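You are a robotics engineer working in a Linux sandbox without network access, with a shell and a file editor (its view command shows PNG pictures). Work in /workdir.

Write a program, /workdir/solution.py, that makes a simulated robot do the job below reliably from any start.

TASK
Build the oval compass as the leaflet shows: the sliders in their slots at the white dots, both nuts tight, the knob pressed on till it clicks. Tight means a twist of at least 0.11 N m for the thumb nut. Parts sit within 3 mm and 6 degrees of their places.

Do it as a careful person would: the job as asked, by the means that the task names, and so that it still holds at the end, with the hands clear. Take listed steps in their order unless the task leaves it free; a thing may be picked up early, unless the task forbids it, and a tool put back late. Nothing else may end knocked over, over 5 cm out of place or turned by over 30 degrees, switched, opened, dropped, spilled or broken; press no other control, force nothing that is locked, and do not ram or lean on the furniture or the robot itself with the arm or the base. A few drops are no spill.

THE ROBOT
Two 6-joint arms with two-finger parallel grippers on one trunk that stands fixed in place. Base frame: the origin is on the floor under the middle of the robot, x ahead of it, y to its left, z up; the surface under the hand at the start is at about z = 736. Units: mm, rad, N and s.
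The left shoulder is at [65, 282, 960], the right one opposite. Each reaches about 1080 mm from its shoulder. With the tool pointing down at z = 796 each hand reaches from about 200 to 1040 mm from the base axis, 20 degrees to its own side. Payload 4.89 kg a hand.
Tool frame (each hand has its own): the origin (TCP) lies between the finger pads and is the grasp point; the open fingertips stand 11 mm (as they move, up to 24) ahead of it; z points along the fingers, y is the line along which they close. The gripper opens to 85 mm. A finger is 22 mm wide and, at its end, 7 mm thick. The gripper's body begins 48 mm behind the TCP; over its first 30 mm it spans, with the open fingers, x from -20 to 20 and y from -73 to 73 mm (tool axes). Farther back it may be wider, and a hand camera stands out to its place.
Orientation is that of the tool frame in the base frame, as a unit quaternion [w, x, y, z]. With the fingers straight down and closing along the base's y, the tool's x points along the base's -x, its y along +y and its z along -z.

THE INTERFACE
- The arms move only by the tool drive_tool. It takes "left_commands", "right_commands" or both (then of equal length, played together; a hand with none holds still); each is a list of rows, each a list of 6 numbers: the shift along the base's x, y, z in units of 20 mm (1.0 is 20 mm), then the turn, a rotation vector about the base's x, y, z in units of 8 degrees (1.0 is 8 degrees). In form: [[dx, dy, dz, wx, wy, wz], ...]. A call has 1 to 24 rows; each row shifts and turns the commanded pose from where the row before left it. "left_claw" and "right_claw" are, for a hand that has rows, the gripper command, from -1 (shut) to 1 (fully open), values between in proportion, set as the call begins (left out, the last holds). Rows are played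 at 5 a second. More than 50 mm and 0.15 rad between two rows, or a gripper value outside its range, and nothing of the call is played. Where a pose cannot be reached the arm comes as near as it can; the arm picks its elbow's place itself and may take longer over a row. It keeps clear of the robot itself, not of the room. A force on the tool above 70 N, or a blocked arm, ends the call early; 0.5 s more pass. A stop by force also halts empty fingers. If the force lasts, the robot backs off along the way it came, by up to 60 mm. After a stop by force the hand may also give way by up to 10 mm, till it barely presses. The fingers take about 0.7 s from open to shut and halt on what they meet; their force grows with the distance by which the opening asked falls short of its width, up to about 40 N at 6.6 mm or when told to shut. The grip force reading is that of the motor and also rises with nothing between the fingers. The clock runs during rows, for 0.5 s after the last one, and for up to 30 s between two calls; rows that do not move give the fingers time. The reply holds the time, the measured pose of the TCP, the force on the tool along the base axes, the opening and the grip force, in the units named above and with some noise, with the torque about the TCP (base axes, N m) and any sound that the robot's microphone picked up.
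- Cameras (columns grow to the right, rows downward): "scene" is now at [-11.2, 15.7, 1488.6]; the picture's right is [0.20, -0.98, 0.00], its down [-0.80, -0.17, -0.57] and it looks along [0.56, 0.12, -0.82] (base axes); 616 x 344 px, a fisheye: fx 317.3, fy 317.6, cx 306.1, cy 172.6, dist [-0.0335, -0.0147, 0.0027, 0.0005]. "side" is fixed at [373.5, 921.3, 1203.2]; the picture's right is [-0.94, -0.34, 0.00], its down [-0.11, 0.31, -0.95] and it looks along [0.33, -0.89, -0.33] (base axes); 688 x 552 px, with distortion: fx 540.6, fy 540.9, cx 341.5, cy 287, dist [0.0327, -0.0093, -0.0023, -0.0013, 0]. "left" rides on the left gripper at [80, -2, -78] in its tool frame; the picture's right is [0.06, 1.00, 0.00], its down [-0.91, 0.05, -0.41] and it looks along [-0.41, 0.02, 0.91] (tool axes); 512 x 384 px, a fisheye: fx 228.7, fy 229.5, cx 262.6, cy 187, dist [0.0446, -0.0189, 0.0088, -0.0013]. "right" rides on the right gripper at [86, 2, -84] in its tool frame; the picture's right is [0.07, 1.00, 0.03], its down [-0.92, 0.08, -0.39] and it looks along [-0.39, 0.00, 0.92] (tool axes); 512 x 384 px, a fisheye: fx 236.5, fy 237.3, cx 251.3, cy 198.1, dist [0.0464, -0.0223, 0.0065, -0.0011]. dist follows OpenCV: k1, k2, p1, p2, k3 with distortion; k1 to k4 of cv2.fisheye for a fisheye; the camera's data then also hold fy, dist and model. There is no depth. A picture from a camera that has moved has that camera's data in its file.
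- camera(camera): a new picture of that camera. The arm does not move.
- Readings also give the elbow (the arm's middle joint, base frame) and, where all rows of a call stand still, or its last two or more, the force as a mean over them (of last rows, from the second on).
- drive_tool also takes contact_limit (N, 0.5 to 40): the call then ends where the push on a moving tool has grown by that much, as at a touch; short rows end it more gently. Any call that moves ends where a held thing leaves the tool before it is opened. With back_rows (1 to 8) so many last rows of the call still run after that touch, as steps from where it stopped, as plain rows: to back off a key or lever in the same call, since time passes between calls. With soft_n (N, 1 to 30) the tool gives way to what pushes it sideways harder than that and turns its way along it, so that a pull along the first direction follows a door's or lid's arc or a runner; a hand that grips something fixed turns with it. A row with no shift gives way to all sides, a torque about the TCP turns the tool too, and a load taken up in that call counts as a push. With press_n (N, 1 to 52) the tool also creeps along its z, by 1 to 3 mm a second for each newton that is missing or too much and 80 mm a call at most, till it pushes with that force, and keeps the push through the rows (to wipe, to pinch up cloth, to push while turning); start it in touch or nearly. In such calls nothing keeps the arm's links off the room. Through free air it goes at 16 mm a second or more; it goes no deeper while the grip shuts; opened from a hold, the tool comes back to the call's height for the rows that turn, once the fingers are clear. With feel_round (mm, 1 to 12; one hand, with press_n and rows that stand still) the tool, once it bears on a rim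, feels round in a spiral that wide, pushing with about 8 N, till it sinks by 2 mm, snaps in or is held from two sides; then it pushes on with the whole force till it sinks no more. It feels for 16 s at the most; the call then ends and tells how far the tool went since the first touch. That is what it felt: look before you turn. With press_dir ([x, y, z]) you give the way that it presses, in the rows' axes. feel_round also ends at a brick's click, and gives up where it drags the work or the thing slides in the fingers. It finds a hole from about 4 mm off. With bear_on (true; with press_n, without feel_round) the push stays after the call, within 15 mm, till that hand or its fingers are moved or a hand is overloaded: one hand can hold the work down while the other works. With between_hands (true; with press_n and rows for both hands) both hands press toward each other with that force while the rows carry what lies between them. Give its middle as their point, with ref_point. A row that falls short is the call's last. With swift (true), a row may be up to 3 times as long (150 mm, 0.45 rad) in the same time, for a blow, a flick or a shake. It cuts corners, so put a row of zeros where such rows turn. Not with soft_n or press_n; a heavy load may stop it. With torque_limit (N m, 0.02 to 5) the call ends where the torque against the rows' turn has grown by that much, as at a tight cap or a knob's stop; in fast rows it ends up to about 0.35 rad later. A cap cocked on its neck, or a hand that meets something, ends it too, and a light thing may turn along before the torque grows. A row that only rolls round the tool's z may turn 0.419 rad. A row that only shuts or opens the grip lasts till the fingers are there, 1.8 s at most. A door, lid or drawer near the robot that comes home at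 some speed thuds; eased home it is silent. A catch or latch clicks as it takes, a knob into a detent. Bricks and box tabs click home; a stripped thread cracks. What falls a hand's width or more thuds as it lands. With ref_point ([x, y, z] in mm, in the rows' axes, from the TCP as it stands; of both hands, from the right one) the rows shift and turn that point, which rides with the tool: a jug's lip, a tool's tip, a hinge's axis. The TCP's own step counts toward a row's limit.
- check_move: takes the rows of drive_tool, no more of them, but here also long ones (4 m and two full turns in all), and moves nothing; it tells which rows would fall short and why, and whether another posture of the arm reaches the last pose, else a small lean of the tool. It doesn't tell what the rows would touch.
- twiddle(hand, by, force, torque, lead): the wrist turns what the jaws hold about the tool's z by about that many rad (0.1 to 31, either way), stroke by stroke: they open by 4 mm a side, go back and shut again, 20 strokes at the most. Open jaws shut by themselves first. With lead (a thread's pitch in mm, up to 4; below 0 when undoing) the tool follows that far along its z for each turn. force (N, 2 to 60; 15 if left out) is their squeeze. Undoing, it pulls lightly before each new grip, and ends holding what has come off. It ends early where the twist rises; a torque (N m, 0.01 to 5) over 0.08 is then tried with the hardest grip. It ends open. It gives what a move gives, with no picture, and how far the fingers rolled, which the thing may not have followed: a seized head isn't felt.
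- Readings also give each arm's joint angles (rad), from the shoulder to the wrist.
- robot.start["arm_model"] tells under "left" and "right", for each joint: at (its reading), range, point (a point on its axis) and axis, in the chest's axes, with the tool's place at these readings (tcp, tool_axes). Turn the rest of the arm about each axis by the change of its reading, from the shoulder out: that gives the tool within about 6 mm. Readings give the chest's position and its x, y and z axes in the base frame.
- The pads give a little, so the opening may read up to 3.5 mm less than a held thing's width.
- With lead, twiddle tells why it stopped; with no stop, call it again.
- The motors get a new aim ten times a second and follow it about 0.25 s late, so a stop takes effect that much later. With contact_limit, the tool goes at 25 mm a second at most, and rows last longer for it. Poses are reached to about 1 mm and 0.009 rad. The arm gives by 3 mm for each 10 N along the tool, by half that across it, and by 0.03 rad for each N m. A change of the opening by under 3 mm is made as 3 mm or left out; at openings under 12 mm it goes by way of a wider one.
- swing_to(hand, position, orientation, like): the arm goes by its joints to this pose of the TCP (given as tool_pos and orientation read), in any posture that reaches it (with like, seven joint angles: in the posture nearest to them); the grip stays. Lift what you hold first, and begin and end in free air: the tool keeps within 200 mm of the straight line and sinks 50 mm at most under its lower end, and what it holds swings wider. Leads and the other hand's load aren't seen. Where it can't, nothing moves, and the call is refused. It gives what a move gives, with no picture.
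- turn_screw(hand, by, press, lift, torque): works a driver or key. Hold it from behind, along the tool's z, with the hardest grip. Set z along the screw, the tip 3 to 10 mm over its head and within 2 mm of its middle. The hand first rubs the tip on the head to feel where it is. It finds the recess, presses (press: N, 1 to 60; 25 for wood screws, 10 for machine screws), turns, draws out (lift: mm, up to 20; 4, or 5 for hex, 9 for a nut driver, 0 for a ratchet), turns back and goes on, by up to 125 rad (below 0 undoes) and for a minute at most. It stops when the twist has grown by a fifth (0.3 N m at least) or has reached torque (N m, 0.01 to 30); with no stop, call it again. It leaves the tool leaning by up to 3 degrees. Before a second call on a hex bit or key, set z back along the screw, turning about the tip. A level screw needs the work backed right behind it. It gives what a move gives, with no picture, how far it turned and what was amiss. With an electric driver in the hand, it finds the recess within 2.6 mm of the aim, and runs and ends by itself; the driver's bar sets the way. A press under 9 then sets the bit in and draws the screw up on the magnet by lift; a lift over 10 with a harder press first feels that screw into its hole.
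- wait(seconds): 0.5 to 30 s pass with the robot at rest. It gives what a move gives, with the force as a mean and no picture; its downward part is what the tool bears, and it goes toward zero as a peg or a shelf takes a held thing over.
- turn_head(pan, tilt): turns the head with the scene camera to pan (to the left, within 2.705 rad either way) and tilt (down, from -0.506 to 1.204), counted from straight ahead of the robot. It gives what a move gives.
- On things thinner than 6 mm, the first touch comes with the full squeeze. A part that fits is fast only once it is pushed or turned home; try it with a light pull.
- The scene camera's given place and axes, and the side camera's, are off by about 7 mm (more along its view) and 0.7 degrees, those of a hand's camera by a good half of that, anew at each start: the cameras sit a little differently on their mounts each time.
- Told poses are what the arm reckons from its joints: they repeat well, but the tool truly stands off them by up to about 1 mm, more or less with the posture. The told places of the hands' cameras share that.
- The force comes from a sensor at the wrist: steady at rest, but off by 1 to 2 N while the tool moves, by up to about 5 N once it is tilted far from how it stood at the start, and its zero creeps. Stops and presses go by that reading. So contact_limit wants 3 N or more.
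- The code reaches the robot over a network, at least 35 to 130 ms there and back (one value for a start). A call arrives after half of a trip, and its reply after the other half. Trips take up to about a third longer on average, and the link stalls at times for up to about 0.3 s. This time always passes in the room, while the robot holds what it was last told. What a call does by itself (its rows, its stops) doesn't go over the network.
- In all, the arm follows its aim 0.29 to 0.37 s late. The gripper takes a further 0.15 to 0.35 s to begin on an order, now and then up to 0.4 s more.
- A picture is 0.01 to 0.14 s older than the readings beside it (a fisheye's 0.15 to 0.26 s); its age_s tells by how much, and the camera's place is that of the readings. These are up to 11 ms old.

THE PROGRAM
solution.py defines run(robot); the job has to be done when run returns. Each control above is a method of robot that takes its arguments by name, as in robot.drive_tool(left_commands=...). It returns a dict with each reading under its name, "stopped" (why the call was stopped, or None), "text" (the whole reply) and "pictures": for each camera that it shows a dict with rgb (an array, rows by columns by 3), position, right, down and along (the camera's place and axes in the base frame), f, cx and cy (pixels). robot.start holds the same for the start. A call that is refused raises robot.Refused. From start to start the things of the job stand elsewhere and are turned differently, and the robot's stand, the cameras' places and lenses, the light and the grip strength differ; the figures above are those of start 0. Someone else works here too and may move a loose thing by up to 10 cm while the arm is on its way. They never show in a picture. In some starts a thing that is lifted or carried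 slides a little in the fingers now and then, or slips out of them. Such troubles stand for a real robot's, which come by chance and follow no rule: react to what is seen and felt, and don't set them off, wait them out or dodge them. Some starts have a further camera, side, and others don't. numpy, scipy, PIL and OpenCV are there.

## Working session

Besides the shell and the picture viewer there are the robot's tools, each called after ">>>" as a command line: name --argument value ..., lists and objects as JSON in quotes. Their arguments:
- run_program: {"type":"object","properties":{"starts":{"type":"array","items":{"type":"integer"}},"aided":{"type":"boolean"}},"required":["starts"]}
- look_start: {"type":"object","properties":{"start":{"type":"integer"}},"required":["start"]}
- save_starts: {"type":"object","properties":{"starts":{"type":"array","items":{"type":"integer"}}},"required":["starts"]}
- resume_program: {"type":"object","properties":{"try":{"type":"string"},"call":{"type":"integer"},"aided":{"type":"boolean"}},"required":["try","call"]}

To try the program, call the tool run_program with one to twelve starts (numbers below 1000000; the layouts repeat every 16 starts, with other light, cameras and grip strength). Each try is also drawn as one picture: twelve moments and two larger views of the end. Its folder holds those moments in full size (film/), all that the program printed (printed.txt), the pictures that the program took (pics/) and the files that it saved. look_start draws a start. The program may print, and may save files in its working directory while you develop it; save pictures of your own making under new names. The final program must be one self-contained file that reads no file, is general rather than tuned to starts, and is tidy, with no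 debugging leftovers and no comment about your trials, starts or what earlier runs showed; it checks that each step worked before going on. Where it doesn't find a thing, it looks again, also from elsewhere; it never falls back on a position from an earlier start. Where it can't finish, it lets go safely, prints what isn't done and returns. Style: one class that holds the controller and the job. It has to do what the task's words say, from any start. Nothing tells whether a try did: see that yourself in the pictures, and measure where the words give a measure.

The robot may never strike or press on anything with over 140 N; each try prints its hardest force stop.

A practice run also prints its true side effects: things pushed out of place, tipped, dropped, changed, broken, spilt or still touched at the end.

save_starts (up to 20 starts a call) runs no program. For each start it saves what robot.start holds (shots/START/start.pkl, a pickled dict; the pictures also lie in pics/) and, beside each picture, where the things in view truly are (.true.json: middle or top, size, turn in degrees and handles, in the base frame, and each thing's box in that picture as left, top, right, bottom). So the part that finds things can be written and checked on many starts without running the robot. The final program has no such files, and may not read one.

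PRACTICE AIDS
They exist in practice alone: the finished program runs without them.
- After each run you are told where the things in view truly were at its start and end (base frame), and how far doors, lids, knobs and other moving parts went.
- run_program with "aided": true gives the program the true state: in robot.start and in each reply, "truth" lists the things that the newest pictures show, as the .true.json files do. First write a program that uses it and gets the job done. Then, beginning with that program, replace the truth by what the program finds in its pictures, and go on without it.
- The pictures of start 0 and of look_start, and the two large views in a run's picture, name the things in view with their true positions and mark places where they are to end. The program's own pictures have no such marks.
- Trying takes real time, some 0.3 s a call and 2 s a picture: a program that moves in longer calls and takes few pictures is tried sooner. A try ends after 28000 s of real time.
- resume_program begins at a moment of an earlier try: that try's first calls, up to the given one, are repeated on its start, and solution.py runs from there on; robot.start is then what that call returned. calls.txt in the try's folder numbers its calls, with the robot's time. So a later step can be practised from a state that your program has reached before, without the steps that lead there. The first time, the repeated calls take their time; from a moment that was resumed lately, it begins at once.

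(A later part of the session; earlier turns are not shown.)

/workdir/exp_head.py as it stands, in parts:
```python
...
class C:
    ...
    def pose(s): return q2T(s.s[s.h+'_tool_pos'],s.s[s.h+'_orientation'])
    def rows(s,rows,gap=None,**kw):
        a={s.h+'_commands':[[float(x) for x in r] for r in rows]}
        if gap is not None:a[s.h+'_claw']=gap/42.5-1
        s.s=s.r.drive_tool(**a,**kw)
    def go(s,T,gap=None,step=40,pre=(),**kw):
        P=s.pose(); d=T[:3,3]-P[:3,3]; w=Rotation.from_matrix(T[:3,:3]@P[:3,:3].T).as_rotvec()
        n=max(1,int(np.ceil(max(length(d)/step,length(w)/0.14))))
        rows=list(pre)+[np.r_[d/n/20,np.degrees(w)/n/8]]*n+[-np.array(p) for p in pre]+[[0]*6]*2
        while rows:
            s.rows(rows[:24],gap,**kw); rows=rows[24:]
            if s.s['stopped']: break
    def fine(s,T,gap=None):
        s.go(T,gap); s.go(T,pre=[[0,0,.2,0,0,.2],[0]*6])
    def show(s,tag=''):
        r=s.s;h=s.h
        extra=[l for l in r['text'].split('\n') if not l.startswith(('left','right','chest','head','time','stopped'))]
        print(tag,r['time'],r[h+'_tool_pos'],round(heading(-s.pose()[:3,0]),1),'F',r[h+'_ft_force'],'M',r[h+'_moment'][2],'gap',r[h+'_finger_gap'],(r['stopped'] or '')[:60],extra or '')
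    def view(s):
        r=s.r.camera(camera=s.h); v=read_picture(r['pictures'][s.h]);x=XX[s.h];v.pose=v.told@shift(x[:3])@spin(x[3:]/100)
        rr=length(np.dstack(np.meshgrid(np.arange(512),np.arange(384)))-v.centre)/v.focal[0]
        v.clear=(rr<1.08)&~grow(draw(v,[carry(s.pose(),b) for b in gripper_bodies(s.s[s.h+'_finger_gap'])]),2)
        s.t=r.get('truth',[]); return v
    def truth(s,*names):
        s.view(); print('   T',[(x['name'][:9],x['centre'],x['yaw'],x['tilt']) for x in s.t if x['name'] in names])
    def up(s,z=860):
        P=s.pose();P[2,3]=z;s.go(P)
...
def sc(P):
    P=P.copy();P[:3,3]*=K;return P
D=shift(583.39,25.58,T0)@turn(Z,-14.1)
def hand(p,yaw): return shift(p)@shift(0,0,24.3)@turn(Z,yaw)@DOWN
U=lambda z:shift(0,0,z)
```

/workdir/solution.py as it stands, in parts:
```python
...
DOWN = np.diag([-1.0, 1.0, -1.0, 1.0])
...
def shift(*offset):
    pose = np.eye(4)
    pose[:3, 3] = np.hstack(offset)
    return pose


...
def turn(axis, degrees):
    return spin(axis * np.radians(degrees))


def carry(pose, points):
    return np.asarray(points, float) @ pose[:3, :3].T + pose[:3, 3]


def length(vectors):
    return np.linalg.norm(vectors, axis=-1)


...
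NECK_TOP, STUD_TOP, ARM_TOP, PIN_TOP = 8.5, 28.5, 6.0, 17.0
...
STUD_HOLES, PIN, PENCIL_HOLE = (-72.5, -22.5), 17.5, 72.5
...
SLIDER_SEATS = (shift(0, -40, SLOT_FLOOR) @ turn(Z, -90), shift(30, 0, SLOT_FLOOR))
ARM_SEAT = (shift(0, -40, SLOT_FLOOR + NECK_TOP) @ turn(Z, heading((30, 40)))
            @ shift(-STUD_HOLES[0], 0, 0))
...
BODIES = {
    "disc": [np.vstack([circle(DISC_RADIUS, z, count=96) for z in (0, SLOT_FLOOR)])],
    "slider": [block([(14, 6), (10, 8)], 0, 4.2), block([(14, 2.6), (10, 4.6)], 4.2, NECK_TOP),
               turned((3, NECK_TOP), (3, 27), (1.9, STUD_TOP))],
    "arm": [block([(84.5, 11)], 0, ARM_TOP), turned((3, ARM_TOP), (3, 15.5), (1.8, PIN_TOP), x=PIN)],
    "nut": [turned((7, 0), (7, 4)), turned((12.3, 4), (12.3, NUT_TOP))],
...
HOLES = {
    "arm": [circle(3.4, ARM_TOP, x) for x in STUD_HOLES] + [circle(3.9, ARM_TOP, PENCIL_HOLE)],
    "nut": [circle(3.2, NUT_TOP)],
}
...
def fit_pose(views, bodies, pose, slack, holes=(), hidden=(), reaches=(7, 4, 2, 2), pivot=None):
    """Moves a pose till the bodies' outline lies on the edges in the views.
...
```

>>> run_program --starts '[14]' --aided true

```text
start 14: the program ran to its end; ended at 389 s after 76 calls; force stops 0; side effects: none; picture: runs/011_start14/film.png
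truly, at the start (base frame, mm): slotted disc middle [583.0, 26.0, 754.0], turned -14.0 degrees; stud slider middle [664.0, -72.0, 760.0], turned 120.0 degrees; stud slider middle [718.0, -104.0, 760.0], turned 63.0 degrees; drawing arm middle [877.0, -10.0, 754.0], turned -1.0 degrees; collared pencil middle [915.0, -150.0, 798.0], turned -62.0 degrees; thumb nut middle [789.0, -124.0, 753.0], turned 100.0 degrees; thumb nut middle [633.0, -126.0, 753.0], turned 60.0 degrees; guide knob middle [735.0, 25.0, 758.0], turned -68.0 degrees; set case middle [654.0, -465.0, 751.0], turned -100.0 degrees; set case middle [649.0, -576.0, 751.0], turned -85.0 degrees; case lid middle [870.0, -508.0, 753.0], turned -81.0 degrees; arm rest middle [803.0, 228.0, 755.0], turned -108.0 degrees; stem cap middle [713.0, 425.0, 773.0], turned -125.0 degrees; stem cap middle [676.0, 450.0, 773.0], turned -125.0 degrees; stem cap middle [733.0, 455.0, 773.0], turned -125.0 degrees; stem cap middle [697.0, 480.0, 773.0], turned -125.0 degrees
truly, at the end (base frame, mm): slotted disc middle [538.0, -30.0, 754.0], turned 118.0 degrees; stud slider middle [573.0, -12.0, 768.0], turned -155.0 degrees; stud slider middle [672.0, -174.0, 760.0], turned 64.0 degrees; drawing arm middle [506.0, -39.0, 770.0], turned -157.0 degrees; collared pencil middle [915.0, -150.0, 798.0], turned -62.0 degrees; thumb nut middle [622.0, 29.0, 758.0], turned -74.0 degrees; thumb nut middle [573.0, -12.0, 775.0], turned -41.0 degrees; guide knob middle [736.0, 23.0, 758.0], turned -61.0 degrees; stem cap middle [676.0, 450.0, 773.0], turned -125.0 degrees; arm rest middle [803.0, 228.0, 755.0], turned -108.0 degrees; stem cap middle [713.0, 425.0, 773.0], turned -125.0 degrees; stem cap middle [697.0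, 480.0, 773.0], turned -125.0 degrees; stem cap middle [733.0, 455.0, 773.0], turned -125.0 degrees; peg block middle [715.0, 467.0, 758.0], turned -125.0 degrees; stem cap middle [718.0, 509.0, 773.0], turned -125.0 degrees; stem cap middle [754.0, 484.0, 773.0], turned -125.0 degrees
ap 0.0  
in [612.1  18.4 788. ] 50.0 [611.4, 17.7, 787.6] -13.9 F [0.4, 0.2, 0.0] M -0.01 gap 0.0  
   T [('slotted d', [583.0, 26.0, 754.0], -14.0, 0), ('stud slid', [573.0, -13.0, 768.0], 77.0, 0), ('stud slid', [672.0, -174.0, 760.0], 64.0, 0)]
grip 61.7 [862.5, -10.3, 771.4] -1.1 F [0.5, 0.4, -0.1] M 0.0 gap 22.0  
arm [618.   23.  787.4] 73.7 [618.2, 23.5, 787.3] 39.2 F [0.0, 0.8, 3.3] M 0.0 gap 22.0  
   T [('slotted d', [583.0, 26.0, 754.0], -14.0, 0), ('stud slid', [573.0, -13.0, 768.0], 77.0, 0), ('stud slid', [672.0, -174.0, 760.0], 64.0, 0), ('drawing a', [630.0, 33.0, 770.0], 39.0, 0)]
grip 84.8 [634.5, -127.0, 775.1] 40.0 F [0.0, 0.0, 0.4] M 0.02 gap 24.3  
nut [573.7 -13.  811.3] 95.8 [573.8, -12.2, 803.5] 40.0 F [0.1, 0.3, 1.3] M 0.0 gap 24.3 stopped in row 15 (right hand): the force on the tool change 
tw 125.1 [573.3, -12.2, 803.1] 39.2 F [0.2, 0.5, -0.7] M -0.01 gap 36.5  ['fingers rolled: 6.301', 'strokes: 4']
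   T [('thumb nut', [789.0, -124.0, 753.0], 100.0, 0), ('thumb nut', [573.0, -13.0, 780.0], 61.0, 0)]
tw 191.2 [572.7, -12.0, 800.4] -120.8 F [0.3, 0.6, 0.4] M -0.01 gap 36.9  ['fingers rolled: 18.5', 'strokes: 7']
   T [('thumb nut', [789.0, -124.0, 753.0], 100.0, 0), ('thumb nut', [573.0, -11.0, 777.0], 91.0, 0)]
tw 255.9 [572.9, -12.1, 800.1] -116.7 F [0.2, 0.7, -0.1] M -0.01 gap 37.2  ['fingers rolled: 12.915', 'strokes: 6']
   T [('thumb nut', [789.0, -124.0, 753.0], 100.0, 0), ('thumb nut', [573.0, -11.0, 775.0], 50.0, 0)]
tw 339.2 [573.7, -11.8, 802.0] -122.9 F [-0.4, 0.5, 0.1] M -0.01 gap 36.5  ['fingers rolled: 12.776', 'strokes: 7']
   T [('thumb nut', [789.0, -124.0, 753.0], 100.0, 0), ('thumb nut', [573.0, -12.0, 775.0], -41.0, 0)]
   T [('slotted d', [538.0, -30.0, 754.0], 118.0, 0), ('drawing a', [506.0, -39.0, 770.0], -157.0, 0), ('thumb nut', [789.0, -124.0, 753.0], 100.0, 0), ('thumb nut', [573.0, -12.0, 775.0], -41.0, 0)]
grip 352.3 [788.8, -124.1, 775.0] 40.2 F [0.2, 0.0, -0.1] M 0.02 gap 24.7  
nut [612.3  18.3 811.3] 365.2 [612.3, 19.2, 795.4] 40.0 F [-0.1, 0.0, 0.0] M 0.02 gap 24.7  
tw 386.9 [612.6, 18.4, 795.1] 60.0 F [0.3, 0.4, 0.1] M 0.01 gap 0.0 the grip shut on nothing ['fingers rolled: 2.793', 'strokes: 2']
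   T [('thumb nut', [617.0, 31.0, 758.0], -78.0, 71), ('thumb nut', [573.0, -12.0, 775.0], -41.0, 0)]
   T [('slotted d', [538.0, -30.0, 754.0], 118.0, 0), ('drawing a', [506.0, -39.0, 770.0], -157.0, 0), ('thumb nut', [622.0, 29.0, 758.0], -74.0, 90), ('thumb nut', [573.0, -12.0, 775.0], -41.0, 0)]
```

```bash
cd /workdir; cat src/a_*.py src/b_*.py exp_head.py > solution.py; cat >> solution.py <<'E'
def where(c,name,x,y,yaw,gap,z=60):
    for i in range(3):
        c.go(hand((x,y,T0+z),yaw),gap); v=c.view()
        t=min([t for t in c.t if t['name']==name],key=lambda t:np.hypot(t['centre'][0]-x,t['centre'][1]-y))
        if np.hypot(t['centre'][0]-x,t['centre'][1]-y)<5: break
        x,y=t['centre'][:2]
    return v,shift(*t['centre'][:2],T0)@turn(Z,t['yaw'])
def run(robot):
    c=C(robot); c.h='left'; c.go(shift(500,380,1000)@DOWN); c.h='right'
    for (x,y,yaw),seat in zip([(664.56,-72.25,120.2),(718,-104,63)],SLIDER_SEATS):
        v,P=where(c,'stud slider',x,y,yaw,40)
        P,m=fit_pose([v],[b*K for b in BODIES['slider']],P,(9,9,0,0,0,9))
        G=hand((0,0,11.5),0)
        c.fine(P@G,24); c.rows([[0]*6],0); G=np.linalg.inv(P)@c.pose(); G=hand((G[0,3],0,G[2,3]-24.3),0)
        c.up(); S=D@sc(seat)@turn(Z,180 if seat is SLIDER_SEATS[0] else 0); out=(D@sc(seat))[:3,0]; r0=length(seat[:2,3])
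        E=shift(out*(71-r0)*K)@S@G
        c.go(U(50)@E); c.fine(U(3)@E); c.go(U(-2)@E,step=1,contact_limit=3); c.show(f'down {E[2,3]:.1f}')
        Sg=S@G; Sg[2,3]=c.pose()[2,3]
        c.go(Sg,step=3,contact_limit=4); c.show(f'in {Sg[:3,3].round(1)}')
        c.rows([[0]*6],20); c.up(); c.view()
    v,P=where(c,'drawing arm',877,-10,0,45)
    P,m=fit_pose([v],[b*K for b in BODIES['arm']],P,(9,9,0,0,0,9),[h*K for h in HOLES['arm']]); G=hand((-15,0,1),0)
    c.fine(P@G); c.rows([[0]*6],0); c.up()
    S=D@sc(ARM_SEAT)@G
    c.go(U(70)@S); c.fine(U(23)@S); c.view(); c.go(U(-3)@S,step=2,contact_limit=5); c.show(f'arm {S[:3,3].round(1)}')
    c.rows([[0]*6],35); c.up(); c.view()
    c.h='left'; H=shift(carry(D,[0,63,15]))@turn(Z,-104)@turn(Y,-38)@DOWN@shift(0,0,-24.3)
    c.go(U(60)@H,0); c.go(U(5)@H); c.go(U(-8)@H,step=1.5,contact_limit=4); c.show(f'hold {H[2,3]:.1f}')
    c.rows([[0]*6]*5,press_n=15,press_dir=[0,0,-1],bear_on=True); c.show('bear'); c.h='right'
    for (x,y),seat,tq in zip([(633.1,-126.4),(789,-124)],SLIDER_SEATS,(0.16,0.3)):
        v,P=where(c,'thumb nut',x,y,40,45)
        P,m=fit_pose([v],[b*K for b in BODIES['nut']],shift(P[:3,3]),(9,9,0,0,0,0),[h*K for h in HOLES['nut']])
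        G=hand((0,0,5),40); c.fine(P@G); c.rows([[0]*6],0); c.up()
        S=shift((D@sc(seat))[:3,3])@U(28.5*K)@G
        c.go(U(50)@S); c.fine(U(3)@S); c.go(U(-15)@S,step=1,contact_limit=4); c.show(f'nut {S[:3,3].round(1)}')
        for i in range(4):
            c.s=robot.twiddle(hand='right',by=31,force=15,torque=tq,lead=1.0); c.show("tw"); print(c.s['left_ft_force'],[k for k in c.s if k not in robot.start])
            if c.s['stopped'] or 'twist' in c.s['text']: break
        c.up(); c.truth('slotted disc','thumb nut','drawing arm')
    c.h='left'; c.up(); c.go(shift(500,380,1000)@DOWN); c.h='right'
    v,P=where(c,'guide knob',735,25,40,45)
    P,m=fit_pose([v],[b*K for b in BODIES['knob']],shift(P[:3,3]),(9,9,0,0,0,0))
    G=hand((0,0,6),40); c.fine(P@G); c.rows([[0]*6],0); c.show('grip'); c.up()
    S=shift(carry(D@sc(ARM_SEAT),np.array([PIN,0,ARM_TOP])*K))@G
    c.go(U(50)@S); c.fine(U(14)@S); c.view(); c.go(U(-3)@S,step=1,contact_limit=4); c.show(f'knob {S[:3,3].round(1)}')
    for f in (10,20,30,45):
        c.rows([[0]*6]*5,press_n=f); c.show(f'press{f}')
    c.rows([[0]*6],35); c.up(900); c.truth('guide knob','drawing arm')
    v,P=where(c,'collared pencil',915,-150,20,30,110)
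    P,m=fit_pose([v],[b*K for b in BODIES['pencil'][:2]],shift(P[:3,3])@U(14.5),(9,9,0,0,0,0))
    G=hand((0,0,42),20); c.fine(P@G); c.rows([[0]*6],0); c.up(900)
    S=shift(carry(D@sc(ARM_SEAT),np.array([PENCIL_HOLE,0,ARM_TOP-21])*K))@G
    c.go(U(70)@S); c.fine(U(24)@S); c.view(); c.go(U(-4)@S,step=2,contact_limit=4); c.show(f'pencil {S[:3,3].round(1)}')
    c.rows([[0]*6],35); c.up(900); c.truth('collared pencil','drawing arm')
E
```

```text
(no output)
```

>>> run_program --starts '[14]' --aided true

```text
start 14: the program ran to its end; ended at 364 s after 109 calls; force stops 0; side effects: none; picture: runs/012_start14/film.png
truly, at the start (base frame, mm): slotted disc middle [583.0, 26.0, 754.0], turned -14.0 degrees; stud slider middle [664.0, -72.0, 760.0], turned 120.0 degrees; stud slider middle [718.0, -104.0, 760.0], turned 63.0 degrees; drawing arm middle [877.0, -10.0, 754.0], turned -1.0 degrees; collared pencil middle [915.0, -150.0, 798.0], turned -62.0 degrees; thumb nut middle [789.0, -124.0, 753.0], turned 100.0 degrees; thumb nut middle [633.0, -126.0, 753.0], turned 60.0 degrees; guide knob middle [735.0, 25.0, 758.0], turned -68.0 degrees; set case middle [654.0, -465.0, 751.0], turned -100.0 degrees; set case middle [649.0, -576.0, 751.0], turned -85.0 degrees; case lid middle [870.0, -508.0, 753.0], turned -81.0 degrees; arm rest middle [803.0, 228.0, 755.0], turned -108.0 degrees; stem cap middle [713.0, 425.0, 773.0], turned -125.0 degrees; stem cap middle [676.0, 450.0, 773.0], turned -125.0 degrees; stem cap middle [733.0, 455.0, 773.0], turned -125.0 degrees; stem cap middle [697.0, 480.0, 773.0], turned -125.0 degrees
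truly, at the end (base frame, mm): slotted disc middle [581.0, 27.0, 754.0], turned -16.0 degrees; stud slider middle [568.0, -18.0, 768.0], turned 76.0 degrees; stud slider middle [593.0, 24.0, 768.0], turned -13.0 degrees; drawing arm middle [603.0, 45.0, 770.0], turned 62.0 degrees; collared pencil middle [655.0, 62.0, 758.0], turned -121.0 degrees; thumb nut middle [612.0, 20.0, 770.0], turned -83.0 degrees; thumb nut middle [568.0, -18.0, 775.0], turned 143.0 degrees; guide knob middle [646.0, 38.0, 766.0], turned -57.0 degrees; arm rest middle [803.0, 228.0, 755.0], turned -108.0 degrees; stem cap middle [676.0, 450.0, 773.0], turned -125.0 degrees; stem cap middle [713.0, 425.0, 773.0], turned -125.0 degrees; stem cap middle [697.0, 480.0, 773.0], turned -125.0 degrees; stem cap middle [733.0, 455.0, 773.0], turned -125.0 degrees; peg block middle [715.0, 467.0, 758.0], turned -125.0 degrees; stem cap middle [718.0, 509.0, 773.0], turned -125.0 degrees; pencil holder middle [915.0, -150.0, 764.0], turned -62.0 degrees
7 -13.  811.3] 102.8 [573.8, -13.3, 811.6] 40.0 F [0.4, 0.6, 1.4] M 0.0 gap 24.3 stopped in row 7 (right hand): the force on the tool changed 
tw 170.8 [573.9, -11.8, 810.1] -120.5 F [0.0, 0.6, 0.1] M 0.01 gap 37.2  ['fingers rolled: 18.5', 'strokes: 7']
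[-3.7, 3.0, 14.0] ['left_mean force', 'left_still pressing with', 'right_mean force', 'fingers rolled', 'strokes']
tw 235.6 [571.3, -11.8, 808.7] -121.3 F [0.2, 0.4, 0.0] M -0.01 gap 37.2  ['fingers rolled: 15.708', 'strokes: 6']
[-3.6, 2.4, 14.4] ['left_mean force', 'left_still pressing with', 'right_mean force', 'fingers rolled', 'strokes']
tw 260.7 [571.3, -12.3, 809.0] -7.3 F [0.4, 0.3, -0.3] M 0.0 gap 36.9 the twist at the wrist rose to the torque asked for ['fingers rolled: 1.92', 'strokes: 3']
[-1.5, 2.5, 13.6] ['left_mean force', 'left_still pressing with', 'right_mean force', 'fingers rolled', 'strokes']
   T [('slotted d', [581.0, 28.0, 758.0], -16.0, 5), ('drawing a', [617.0, 41.0, 773.0], 48.0, 6), ('thumb nut', [789.0, -124.0, 753.0], 100.0, 0), ('thumb nut', [569.0, -13.0, 784.0], 137.0, 5)]
nut [612.3  18.3 811.3] 280.9 [611.5, 18.5, 812.2] 39.8 F [0.8, 1.1, 2.0] M -0.01 gap 24.7 stopped in row 6 (right hand): the force on the tool changed 
tw 302.6 [609.2, 20.1, 812.5] 59.7 F [-0.3, 0.9, 1.3] M 0.01 gap 0.0 the grip shut on nothing ['fingers rolled: 2.793', 'strokes: 2']
[-2.1, 3.1, 15.1] ['left_mean force', 'left_still pressing with', 'right_mean force', 'fingers rolled', 'strokes']
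   T [('slotted d', [581.0, 28.0, 758.0], -16.0, 5), ('drawing a', [607.0, 46.0, 773.0], 57.0, 6), ('thumb nut', [614.0, 22.0, 776.0], -86.0, 38), ('thumb nut', [568.0, -14.0, 784.0], 140.0, 5)]
grip 317.4 [734.7, 24.9, 776.5] 39.8 F [0.2, 0.8, 0.4] M 0.02 gap 17.5  
knob [643.2  43.4 798.4] 329.3 [643.1, 43.5, 795.4] 39.7 F [0.3, 0.0, 0.4] M 0.01 gap 17.5  
press10 331.0 [643.2, 43.6, 792.1] 39.7 F [-1.2, -0.5, 9.3] M 0.03 gap 17.5  
press20 332.8 [645.1, 44.5, 790.0] 39.7 F [3.0, -0.1, 18.3] M 0.01 gap 17.5  
press30 334.6 [647.7, 45.6, 785.6] 39.7 F [7.3, 4.5, 24.9] M 0.01 gap 17.5  
press45 336.3 [647.8, 45.5, 785.3] 39.7 F [2.8, 1.3, 45.8] M 0.02 gap 17.5  
   T [('drawing a', [603.0, 45.0, 770.0], 62.0, 0), ('guide kno', [646.0, 44.0, 767.0], -72.0, 18)]
pencil [685.7  77.8 813.5] 361.1 [685.9, 78.1, 811.9] 20.0 F [0.2, 0.4, 0.6] M 0.01 gap 7.2 stopped in row 16 (right hand): the force on the tool change 
   T [('drawing a', [603.0, 45.0, 770.0], 62.0, 0), ('collared ', [655.0, 62.0, 758.0], -121.0, 74)]
```

```bash
cd /workdir && ls && ls src tmp runs && cat src/a_geometry.py
```

```text
exp_head.py
lib0.py
pics
runs
shots
solution.py
src
start0
tmp
runs:
002_start8
003_start0
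004_start0
006_start0
007_start0
008_start14
009_start14
010_start14
011_start14
012_start14

src:
a_geometry.py
b_vision.py

tmp:
a.png
b.png
cal.py
cam.py
col.py
dev.py
list.py
scenes0.png
scenes1.png
t1.py
t2.py
v9.py
v9b.py
"""Builds the oval compass: disc, two sliders, drawing arm, two nuts, knob and pencil.

Lengths are in mm and poses are 4 x 4 matrices. The parts' shapes are given for a kit of
scale 1; the scale of the kit at hand is measured on the disc's white dots.
"""
from types import SimpleNamespace

import cv2
import numpy as np
from scipy import ndimage
from scipy.optimize import least_squares
from scipy.spatial import cKDTree
from scipy.spatial.transform import Rotation

HANDS = ("left", "right")
SIDE = {"left": 1.0, "right": -1.0}
X, Y, Z = np.eye(3)
DOWN = np.diag([-1.0, 1.0, -1.0, 1.0])


# ---------------------------------------------------------------- geometry

def shift(*offset):
    pose = np.eye(4)
    pose[:3, 3] = np.hstack(offset)
    return pose


def spin(rotation_vector):
    pose = np.eye(4)
    pose[:3, :3] = cv2.Rodrigues(np.asarray(rotation_vector, float))[0]
    return pose


def turn(axis, degrees):
    return spin(axis * np.radians(degrees))


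def carry(pose, points):
    return np.asarray(points, float) @ pose[:3, :3].T + pose[:3, 3]


def length(vectors):
    return np.linalg.norm(vectors, axis=-1)


def unit(vectors):
    return vectors / (length(vectors)[..., None] + 1e-12)


def wrap(degrees, period=360.0):
    return (degrees + period / 2) % period - period / 2


def heading(vector):
    return np.degrees(np.arctan2(vector[1], vector[0]))


def angle_between(u, v):
    return np.degrees(np.arccos(np.clip(np.sum(unit(u) * unit(v), axis=-1), -1, 1)))


def level(pose):
    """The pose with its place and heading kept and its lean taken out."""
    return shift(pose[:3, 3]) @ turn(Z, heading(pose[:3, 0]))


def circle(radius, z, x=0.0, count=32):
    angles = np.arange(count) * 2 * np.pi / count
    return np.c_[x + radius * np.cos(angles), radius * np.sin(angles), np.full(count, z)]


def turned(*profile, x=0.0):
    """A convex body of revolution, from (radius, height) pairs."""
    return np.vstack([circle(radius, z, x) for radius, z in profile])


def block(quarter, low, high):
    """A convex prism, from the corners of one quarter of its outline."""
    return np.array([(sx * x, sy * y, z) for x, y in quarter
                     for sx in (-1, 1) for sy in (-1, 1) for z in (low, high)], float)


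# ---------------------------------------------------------------- the kit and the gripper

DISC_RADIUS, PLATFORM_RADIUS, SLOT_FLOOR, DISC_TOP = 78.0, 55.5, 8.0, 16.0
DOTS = np.array([(-14, -40, DISC_TOP), (14, -40, DISC_TOP),
                 (30, -14, DISC_TOP), (30, 14, DISC_TOP)])
NECK_TOP, STUD_TOP, ARM_TOP, PIN_TOP = 8.5, 28.5, 6.0, 17.0
NUT_TOP, KNOB_TOP, COLLAR_FOOT, PENCIL_IN_HOLDER = 14.0, 24.0, 21.0, 14.5
STUD_HOLES, PIN, PENCIL_HOLE = (-72.5, -22.5), 17.5, 72.5

# Places on the disc. A slider's x points out of its slot.
SLIDER_SEATS = (shift(0, -40, SLOT_FLOOR) @ turn(Z, -90), shift(30, 0, SLOT_FLOOR))
ARM_SEAT = (shift(0, -40, SLOT_FLOOR + NECK_TOP) @ turn(Z, heading((30, 40)))
            @ shift(-STUD_HOLES[0], 0, 0))

# Each part is a union of convex bodies; its origin is the middle of its underside.
BODIES = {
    "disc": [np.vstack([circle(DISC_RADIUS, z, count=96) for z in (0, SLOT_FLOOR)])],
    "slider": [block([(14, 6), (10, 8)], 0, 4.2), block([(14, 2.6), (10, 4.6)], 4.2, NECK_TOP),
               turned((3, NECK_TOP), (3, 27), (1.9, STUD_TOP))],
    "arm": [block([(84.5, 11)], 0, ARM_TOP), turned((3, ARM_TOP), (3, 15.5), (1.8, PIN_TOP), x=PIN)],
    "nut": [turned((7, 0), (7, 4)), turned((12.3, 4), (12.3, NUT_TOP))],
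    "knob": [turned((9, 0), (9, 21), (5.5, KNOB_TOP))],
    "pencil": [turned((3.5, 33), (3.5, 76)), turned((7.6, COLLAR_FOOT), (7.6, 33)),
               turned((0.3, 0), (3.5, 12), (3.5, COLLAR_FOOT))],
}
# Rims of the holes that show dark in a part's upper face.
HOLES = {
    "arm": [circle(3.4, ARM_TOP, x) for x in STUD_HOLES] + [circle(3.9, ARM_TOP, PENCIL_HOLE)],
    "nut": [circle(3.2, NUT_TOP)],
}
COLOUR = {"disc": "teal", "slider": "light", "arm": "warm", "nut": "dark", "knob": "warm",
          "pencil": "pencil"}
# The ways in which a part can rest on a level top.
RESTS = {
    "slider": [np.eye(4), shift(0, 0, 8.7) @ turn(X, 102), shift(0, 0, 14) @ turn(Y, 90)],
    "arm": [np.eye(4), shift(0, 0, DISC_TOP)],
    "nut": [np.eye(4), shift(0, 0, NUT_TOP) @ turn(Y, 180), shift(0, 0, 12.4) @ turn(Y, 90)],
    "knob": [np.eye(4), shift(0, 0, KNOB_TOP) @ turn(Y, 180), shift(0, 0, 9) @ turn(Y, 90)],
    "pencil": [shift(0, 0, 7.6) @ turn(Y, 90)],
}


def tip_length(gap):
    """How far the fingertips stand ahead of the TCP at this opening."""
    return float(np.interp(gap, (0, 12, 25, 40, 60, 85), (24.2, 24.5, 24.0, 22.6, 18.9, 11.2)))


def gripper_bodies(gap):
    """Fingers, linkages and palm as convex bodies in the tool frame."""
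    inner, tip = gap / 2, tip_length(gap)
    finger = [(11, inner, tip), (11, inner + 7.5, tip), (11, inner + 14, tip - 8),
              (11, inner, tip - 38), (12, inner + 18, tip - 38)]
    linkage = [(14, inner, tip - 38), (14, inner + 22, tip - 38), (14, inner + 42, tip - 50),
               (20, inner, tip - 50), (20, min(inner + 55, 75), -55), (20, 0, -55)]
    bodies = [np.array([(sx * x, sy * y, z) for x, y, z in body for sx in (-1, 1)], float)
              for body in (finger, linkage) for sy in (-1, 1)]
    return bodies + [np.vstack([block([(20, 45)], -78, -48), block([(30, 60)], -80, -70)])]
```

```bash
cd /workdir && cat src/b_vision.py
```

```text
# ---------------------------------------------------------------- pictures

def read_picture(picture):
    """A view: the picture's colours, its lens and the camera's pose as it is told."""
    u, _, vt = np.linalg.svd(np.array([picture[k] for k in ("right", "down", "along")], float).T)
    told = shift(picture["position"])
    told[:3, :3] = u @ vt
    rgb = np.asarray(picture["rgb"], np.float32)
    logs = np.log(cv2.GaussianBlur(rgb, (0, 0), 0.7) + 10)
    tint = np.dstack([logs[..., 0] - logs[..., 1], logs[..., 2] - logs[..., 1], logs.mean(2)])
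    return SimpleNamespace(
        rgb=rgb, tint=tint, told=told, pose=told, dist=np.asarray(picture["dist"], float)[:4],
        focal=np.array([picture["f"], picture.get("fy", picture["f"])]),
        centre=np.array([picture["cx"], picture["cy"]]))


def lens_stretch(view, angle):
    return np.polyval(np.r_[view.dist[::-1], 1], angle ** 2)


def project(view, points):
    local = (np.asarray(points, float) - view.pose[:3, 3]) @ view.pose[:3, :3]
    radius = length(local[..., :2]) + 1e-9
    angle = np.arctan2(radius, local[..., 2])
    spread = angle * lens_stretch(view, np.minimum(angle, 1.5)) / radius
    return view.centre + view.focal * local[..., :2] * spread[..., None]


def sight(view, pixels):
    """The directions, in the base frame, in which these pixels look."""
    flat = (np.asarray(pixels, float) - view.centre) / view.focal
    angle = bent = length(flat)
    for _ in range(5):
        angle = bent / lens_stretch(view, angle)
    local = np.concatenate([unit(flat) * np.sin(angle)[..., None], np.cos(angle)[..., None]], -1)
    return local @ view.pose[:3, :3].T


def at_height(view, pixels, z):
    rays, eye = sight(view, pixels), view.pose[:3, 3]
    return eye + rays * ((z - eye[2]) / np.minimum(rays[..., 2], -0.05))[..., None]


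def sample(image, pixels):
    """The image's values at these pixels; zero outside it."""
    pixels = np.asarray(pixels, np.float32)
    count = pixels.size // 2
    rows = np.resize(pixels, (count // 512 + 1, 512, 2))
    values = cv2.remap(np.asarray(image, np.float32), rows, None, cv2.INTER_LINEAR)
    return values.reshape((-1,) + image.shape[2:])[:count].reshape(pixels.shape[:-1] + image.shape[2:])


def grow(mask, pixels):
    """The mask widened by so many pixels, or narrowed where the number is negative."""
    kernel = cv2.getStructuringElement(cv2.MORPH_ELLIPSE, (2 * abs(pixels) + 1,) * 2)
    return (cv2.dilate if pixels > 0 else cv2.erode)(mask.astype(np.uint8), kernel) > 0


def patches(mask, least):
    """The pixels (column, row) of each connected patch of at least this size."""
    count, labels, stats, _ = cv2.connectedComponentsWithStats(mask.astype(np.uint8))
    return [np.argwhere(labels[y:y + h, x:x + w] == i)[:, ::-1] + (x, y)
            for i, (x, y, w, h, area) in enumerate(stats) if i > 0 and area >= least]


def flatten(view, points, towards):
    """A projection about the line of sight to `towards` in which straight lines stay straight."""
    ahead = unit(towards - view.pose[:3, 3])
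    across = unit(np.cross(view.pose[:3, 1], ahead))
    local = (points - view.pose[:3, 3]) @ np.array([across, np.cross(ahead, across), ahead]).T
    return local[:, :2] / np.maximum(local[:, 2:], 1.0)


def rim(view, body):
    """The corners of a convex body that lie on its outline, in order."""
    flat = flatten(view, body, body.mean(0)).astype(np.float32)
    return body[cv2.convexHull(flat * 1000, returnPoints=False)[:, 0]]


def along_loop(corners, spacing):
    """Evenly spaced points of a closed polygon, and its direction at each."""
    closed = np.vstack([corners, corners[:1]])
    steps = np.diff(closed, axis=0)
    way = np.r_[0, np.cumsum(length(steps))]
    marks = np.linspace(0, way[-1], max(int(way[-1] / spacing), 8), endpoint=False) + 1e-3
    side = np.searchsorted(way, marks) - 1
    return closed[side] + unit(steps[side]) * (marks - way[side])[:, None], unit(steps[side])


def draw(view, bodies):
    """The mask of the pixels that these convex bodies cover."""
    mask = np.zeros(view.rgb.shape[:2], np.uint8)
    for body in bodies:
        loop = project(view, along_loop(rim(view, body), 1.5)[0])
        loop += 0.4 * unit(loop.mean(0) - loop)
        cv2.fillPoly(mask, [np.round(loop * 8).astype(np.int32)], 1, shift=3)
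    return mask > 0


def sort_colours(view, table_tint):
    """Sorts the view's pixels by how their colour differs from the table's."""
    red, blue = (view.tint[..., i] - table_tint[i] for i in (0, 1))
    calm_red, calm_blue = (cv2.GaussianBlur(c, (0, 0), 0.9) for c in (red, blue))
    like_table = (np.abs(calm_red + 0.03) < 0.13) & (np.abs(calm_blue) < 0.12) & view.clear
    light = view.tint[..., 2]
    usual = np.median(light[like_table]) if like_table.any() else table_tint[2]
    weight, total = (cv2.blur(cv2.blur(like_table * c, (41, 41)), (41, 41))
                     for c in (np.ones_like(light), light))
    shine = light - (total + 0.02 * usual) / (weight + 0.02)
    grey = (red > -0.1) & (red < 0.45) & (blue > -0.08) & (blue < 0.4) & (red - blue < 0.33)
    pale = grey & ((shine > 0.28) | (shine > 0.08) & ~like_table) & view.clear
    table = like_table & (shine < 0.28) & (shine > -0.6)
    paper = np.zeros_like(pale)
    for patch in patches(pale, 4000):
        paper[patch[:, 1], patch[:, 0]] = True
    ground = np.zeros_like(pale)
    for patch in patches(view.clear & ~grow(paper, 2), 500):
        if table[patch[:, 1], patch[:, 0]].mean() > 0.15:
            ground[patch[:, 1], patch[:, 0]] = True
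    green = (red < -0.12) & (blue < 0.45 * red) & (red + blue < -0.35)
    dark = grey & ((shine < -0.6) | (shine < 0.08) & (calm_red + calm_blue > 0.17))
    view.warmth = red - np.minimum(blue, 0) * 0.3
    view.shine = shine
    view.masks = {name: mask & ground for name, mask in dict(
        table=table, light=pale, dark=dark, green=green, pencil=green | dark,
        teal=(red < -0.25) & ~green, warm=(view.warmth > 0.28) & ~grey).items()}


def outline(view, bodies, holes, spacing):
    """Points on the outline of a union of convex bodies and on the rims of its holes, with their
    pixels, the outward normals in the picture and which of them belong to a hole."""
    middle = np.vstack(bodies).mean(0)
    rims = [rim(view, body) for body in bodies]
    found = []
    for i, corners in enumerate(rims + holes):
        is_hole = i >= len(rims)
        points, ways = along_loop(corners, 0.8 if is_hole else spacing)
        pixels = project(view, points)
        normals = unit(project(view, points + 0.1 * ways) - pixels)[:, ::-1] * (1, -1)
        normals *= np.sign(np.sum(normals * (pixels - pixels.mean(0)))) * (-1 if is_hole else 1)
        shows = np.ones(len(points), bool)
        flat = flatten(view, points, middle)
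        for other in ([] if is_hole else rims[:i] + rims[i + 1:]):
            fence = flatten(view, other, middle)
            out = unit(np.roll(fence, -1, 0) - fence)[:, ::-1] * (1, -1)
            out *= np.sign(np.sum(out * (fence - fence.mean(0))))
            shows &= (flat @ out.T - np.sum(fence * out, 1)).max(1) > 0.001
        found.append([a[shows] for a in (points, pixels, normals, np.full(len(points), is_hole))])
    return [np.concatenate(column) for column in zip(*found)]


def find_edges(view, pixels, normals, is_hole, inside, clear, reach):
    """How far along each normal the part's true edge lies, and whether one was found there.
    The part's colours are learnt from the pixels `inside`, the background's from around them."""
    weights = np.array([1.0, 1.0, 0.45], np.float32)
    steps = np.arange(-reach - 2.5, reach + 2.75, 0.5)
    lines = pixels[:, None] + normals[:, None] * steps[:, None]
    tints = sample(view.tint, lines)
    distances = []
    for region in (grow(inside, -1), grow(inside, reach + 7) & ~grow(inside, 2)):
        colours = view.tint[region & clear] * weights
        if len(colours) < 12:
            return np.zeros(len(pixels)), np.zeros(len(pixels), bool)
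        colours = colours[np.linspace(0, len(colours) - 1, 300).astype(int)]
        distances.append(cKDTree(colours).query(tints * weights, [10])[0][..., 0] ** 3 + 1e-9)
    likeness = distances[1] / (distances[0] + distances[1])
    likeness[is_hole] = 1.5 * tints[is_hole, :, 2]
    sums = np.cumsum(likeness, 1)
    fall = (sums[:, 4:-6] - sums[:, :-10] - sums[:, 9:-1] + sums[:, 5:-5]) / 4
    best = np.argmax(fall - 0.15 * np.abs(steps[5:-5]) / reach, 1)
    offsets = steps[5:-5][best]
    found = fall[np.arange(len(best)), best] > 0.35
    fine = np.linspace(-2, 2, 9)
    for _ in range(2):
        lines = pixels[:, None] + normals[:, None] * (offsets[:, None] + fine)[..., None]
        colours = sample(view.rgb, lines)
        colours = colours + 2 * (colours @ (0.3, 0.59, 0.11))[..., None]
        change = colours[:, 0] - colours[:, -1]
        share = np.einsum("nkc,nc->nk", colours - colours[:, -1:], change)
        share /= np.sum(change ** 2, 1)[:, None] + 1
        offsets = offsets + np.clip(0.5 * (share.sum(1) - 0.5) - 2, -0.8, 0.8)
    return offsets, found & (sample(clear, lines).min(1) > 0.9)


def fit_pose(views, bodies, pose, slack, holes=(), hidden=(), reaches=(7, 4, 2, 2), pivot=None):
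    """Moves a pose till the bodies' outline lies on the edges in the views.

    `slack` tells how far it may plausibly be off, along (mm) and about (degrees) the axes of
    `pivot`. What the `hidden` bodies cover is left out. Returns the pose and the share of the
    visible outline that has an edge on it."""
    pivot = shift(carry(pose, np.vstack(bodies).mean(0))) if pivot is None else pivot
    slack = np.r_[slack[:3], np.radians(slack[3:])] + 1e-6
    spacing = max(0.8, np.ptp(np.vstack(bodies), axis=0).max() / 70)
    clear = [view.clear & ~grow(draw(view, hidden), 3) for view in views]
    moved, match = np.zeros(6), 0.0
    for reach in reaches:
        placed, rims = [carry(pose, b) for b in bodies], [carry(pose, h) for h in holes]
        slopes, errors, visible = [], [], 0
        for view, open_pixels in zip(views, clear):
            facing = unit(view.pose[:3, 3] - pose[:3, 3]) @ pose[:3, 2] > 0.4 and reach <= 4
            points, pixels, normals, is_hole = outline(view, placed, rims if facing else [], spacing)
            offsets, found = find_edges(view, pixels, normals, is_hole, draw(view, placed),
                                        open_pixels, reach)
            visible += np.sum(found | (sample(grow(open_pixels, -3), pixels) > 0.5))
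            axes = pivot[:3, :3].T
            motions = [a + 0 * points for a in axes] + [np.cross(a, points - pivot[:3, 3]) for a in axes]
            slope = np.sum((project(view, points + 1e-4 * np.array(motions)) - pixels) * normals, 2)
            slopes.append(slope.T[found] / 1e-4)
            errors.append(offsets[found])
        slopes, errors = np.vstack(slopes), np.concatenate(errors)
        if len(errors) < 12:
            return pose, 0.0
        step = np.zeros(6)
        for width in np.geomspace(reach, 0.25 * reach, 6):
            weight = 0.5 / (1 + ((errors - slopes @ step) / width) ** 2) ** 2
            step = np.linalg.solve(slopes.T @ (slopes * weight[:, None]) + np.diag(slack ** -2),
                                   slopes.T @ (errors * weight) - moved / slack ** 2)
        moved += step
        pose = pivot @ shift(step[:3]) @ spin(step[3:]) @ np.linalg.inv(pivot) @ pose
        match = np.sum(np.abs(errors - slopes @ step) < 1.0) / visible
    return pose, match
```

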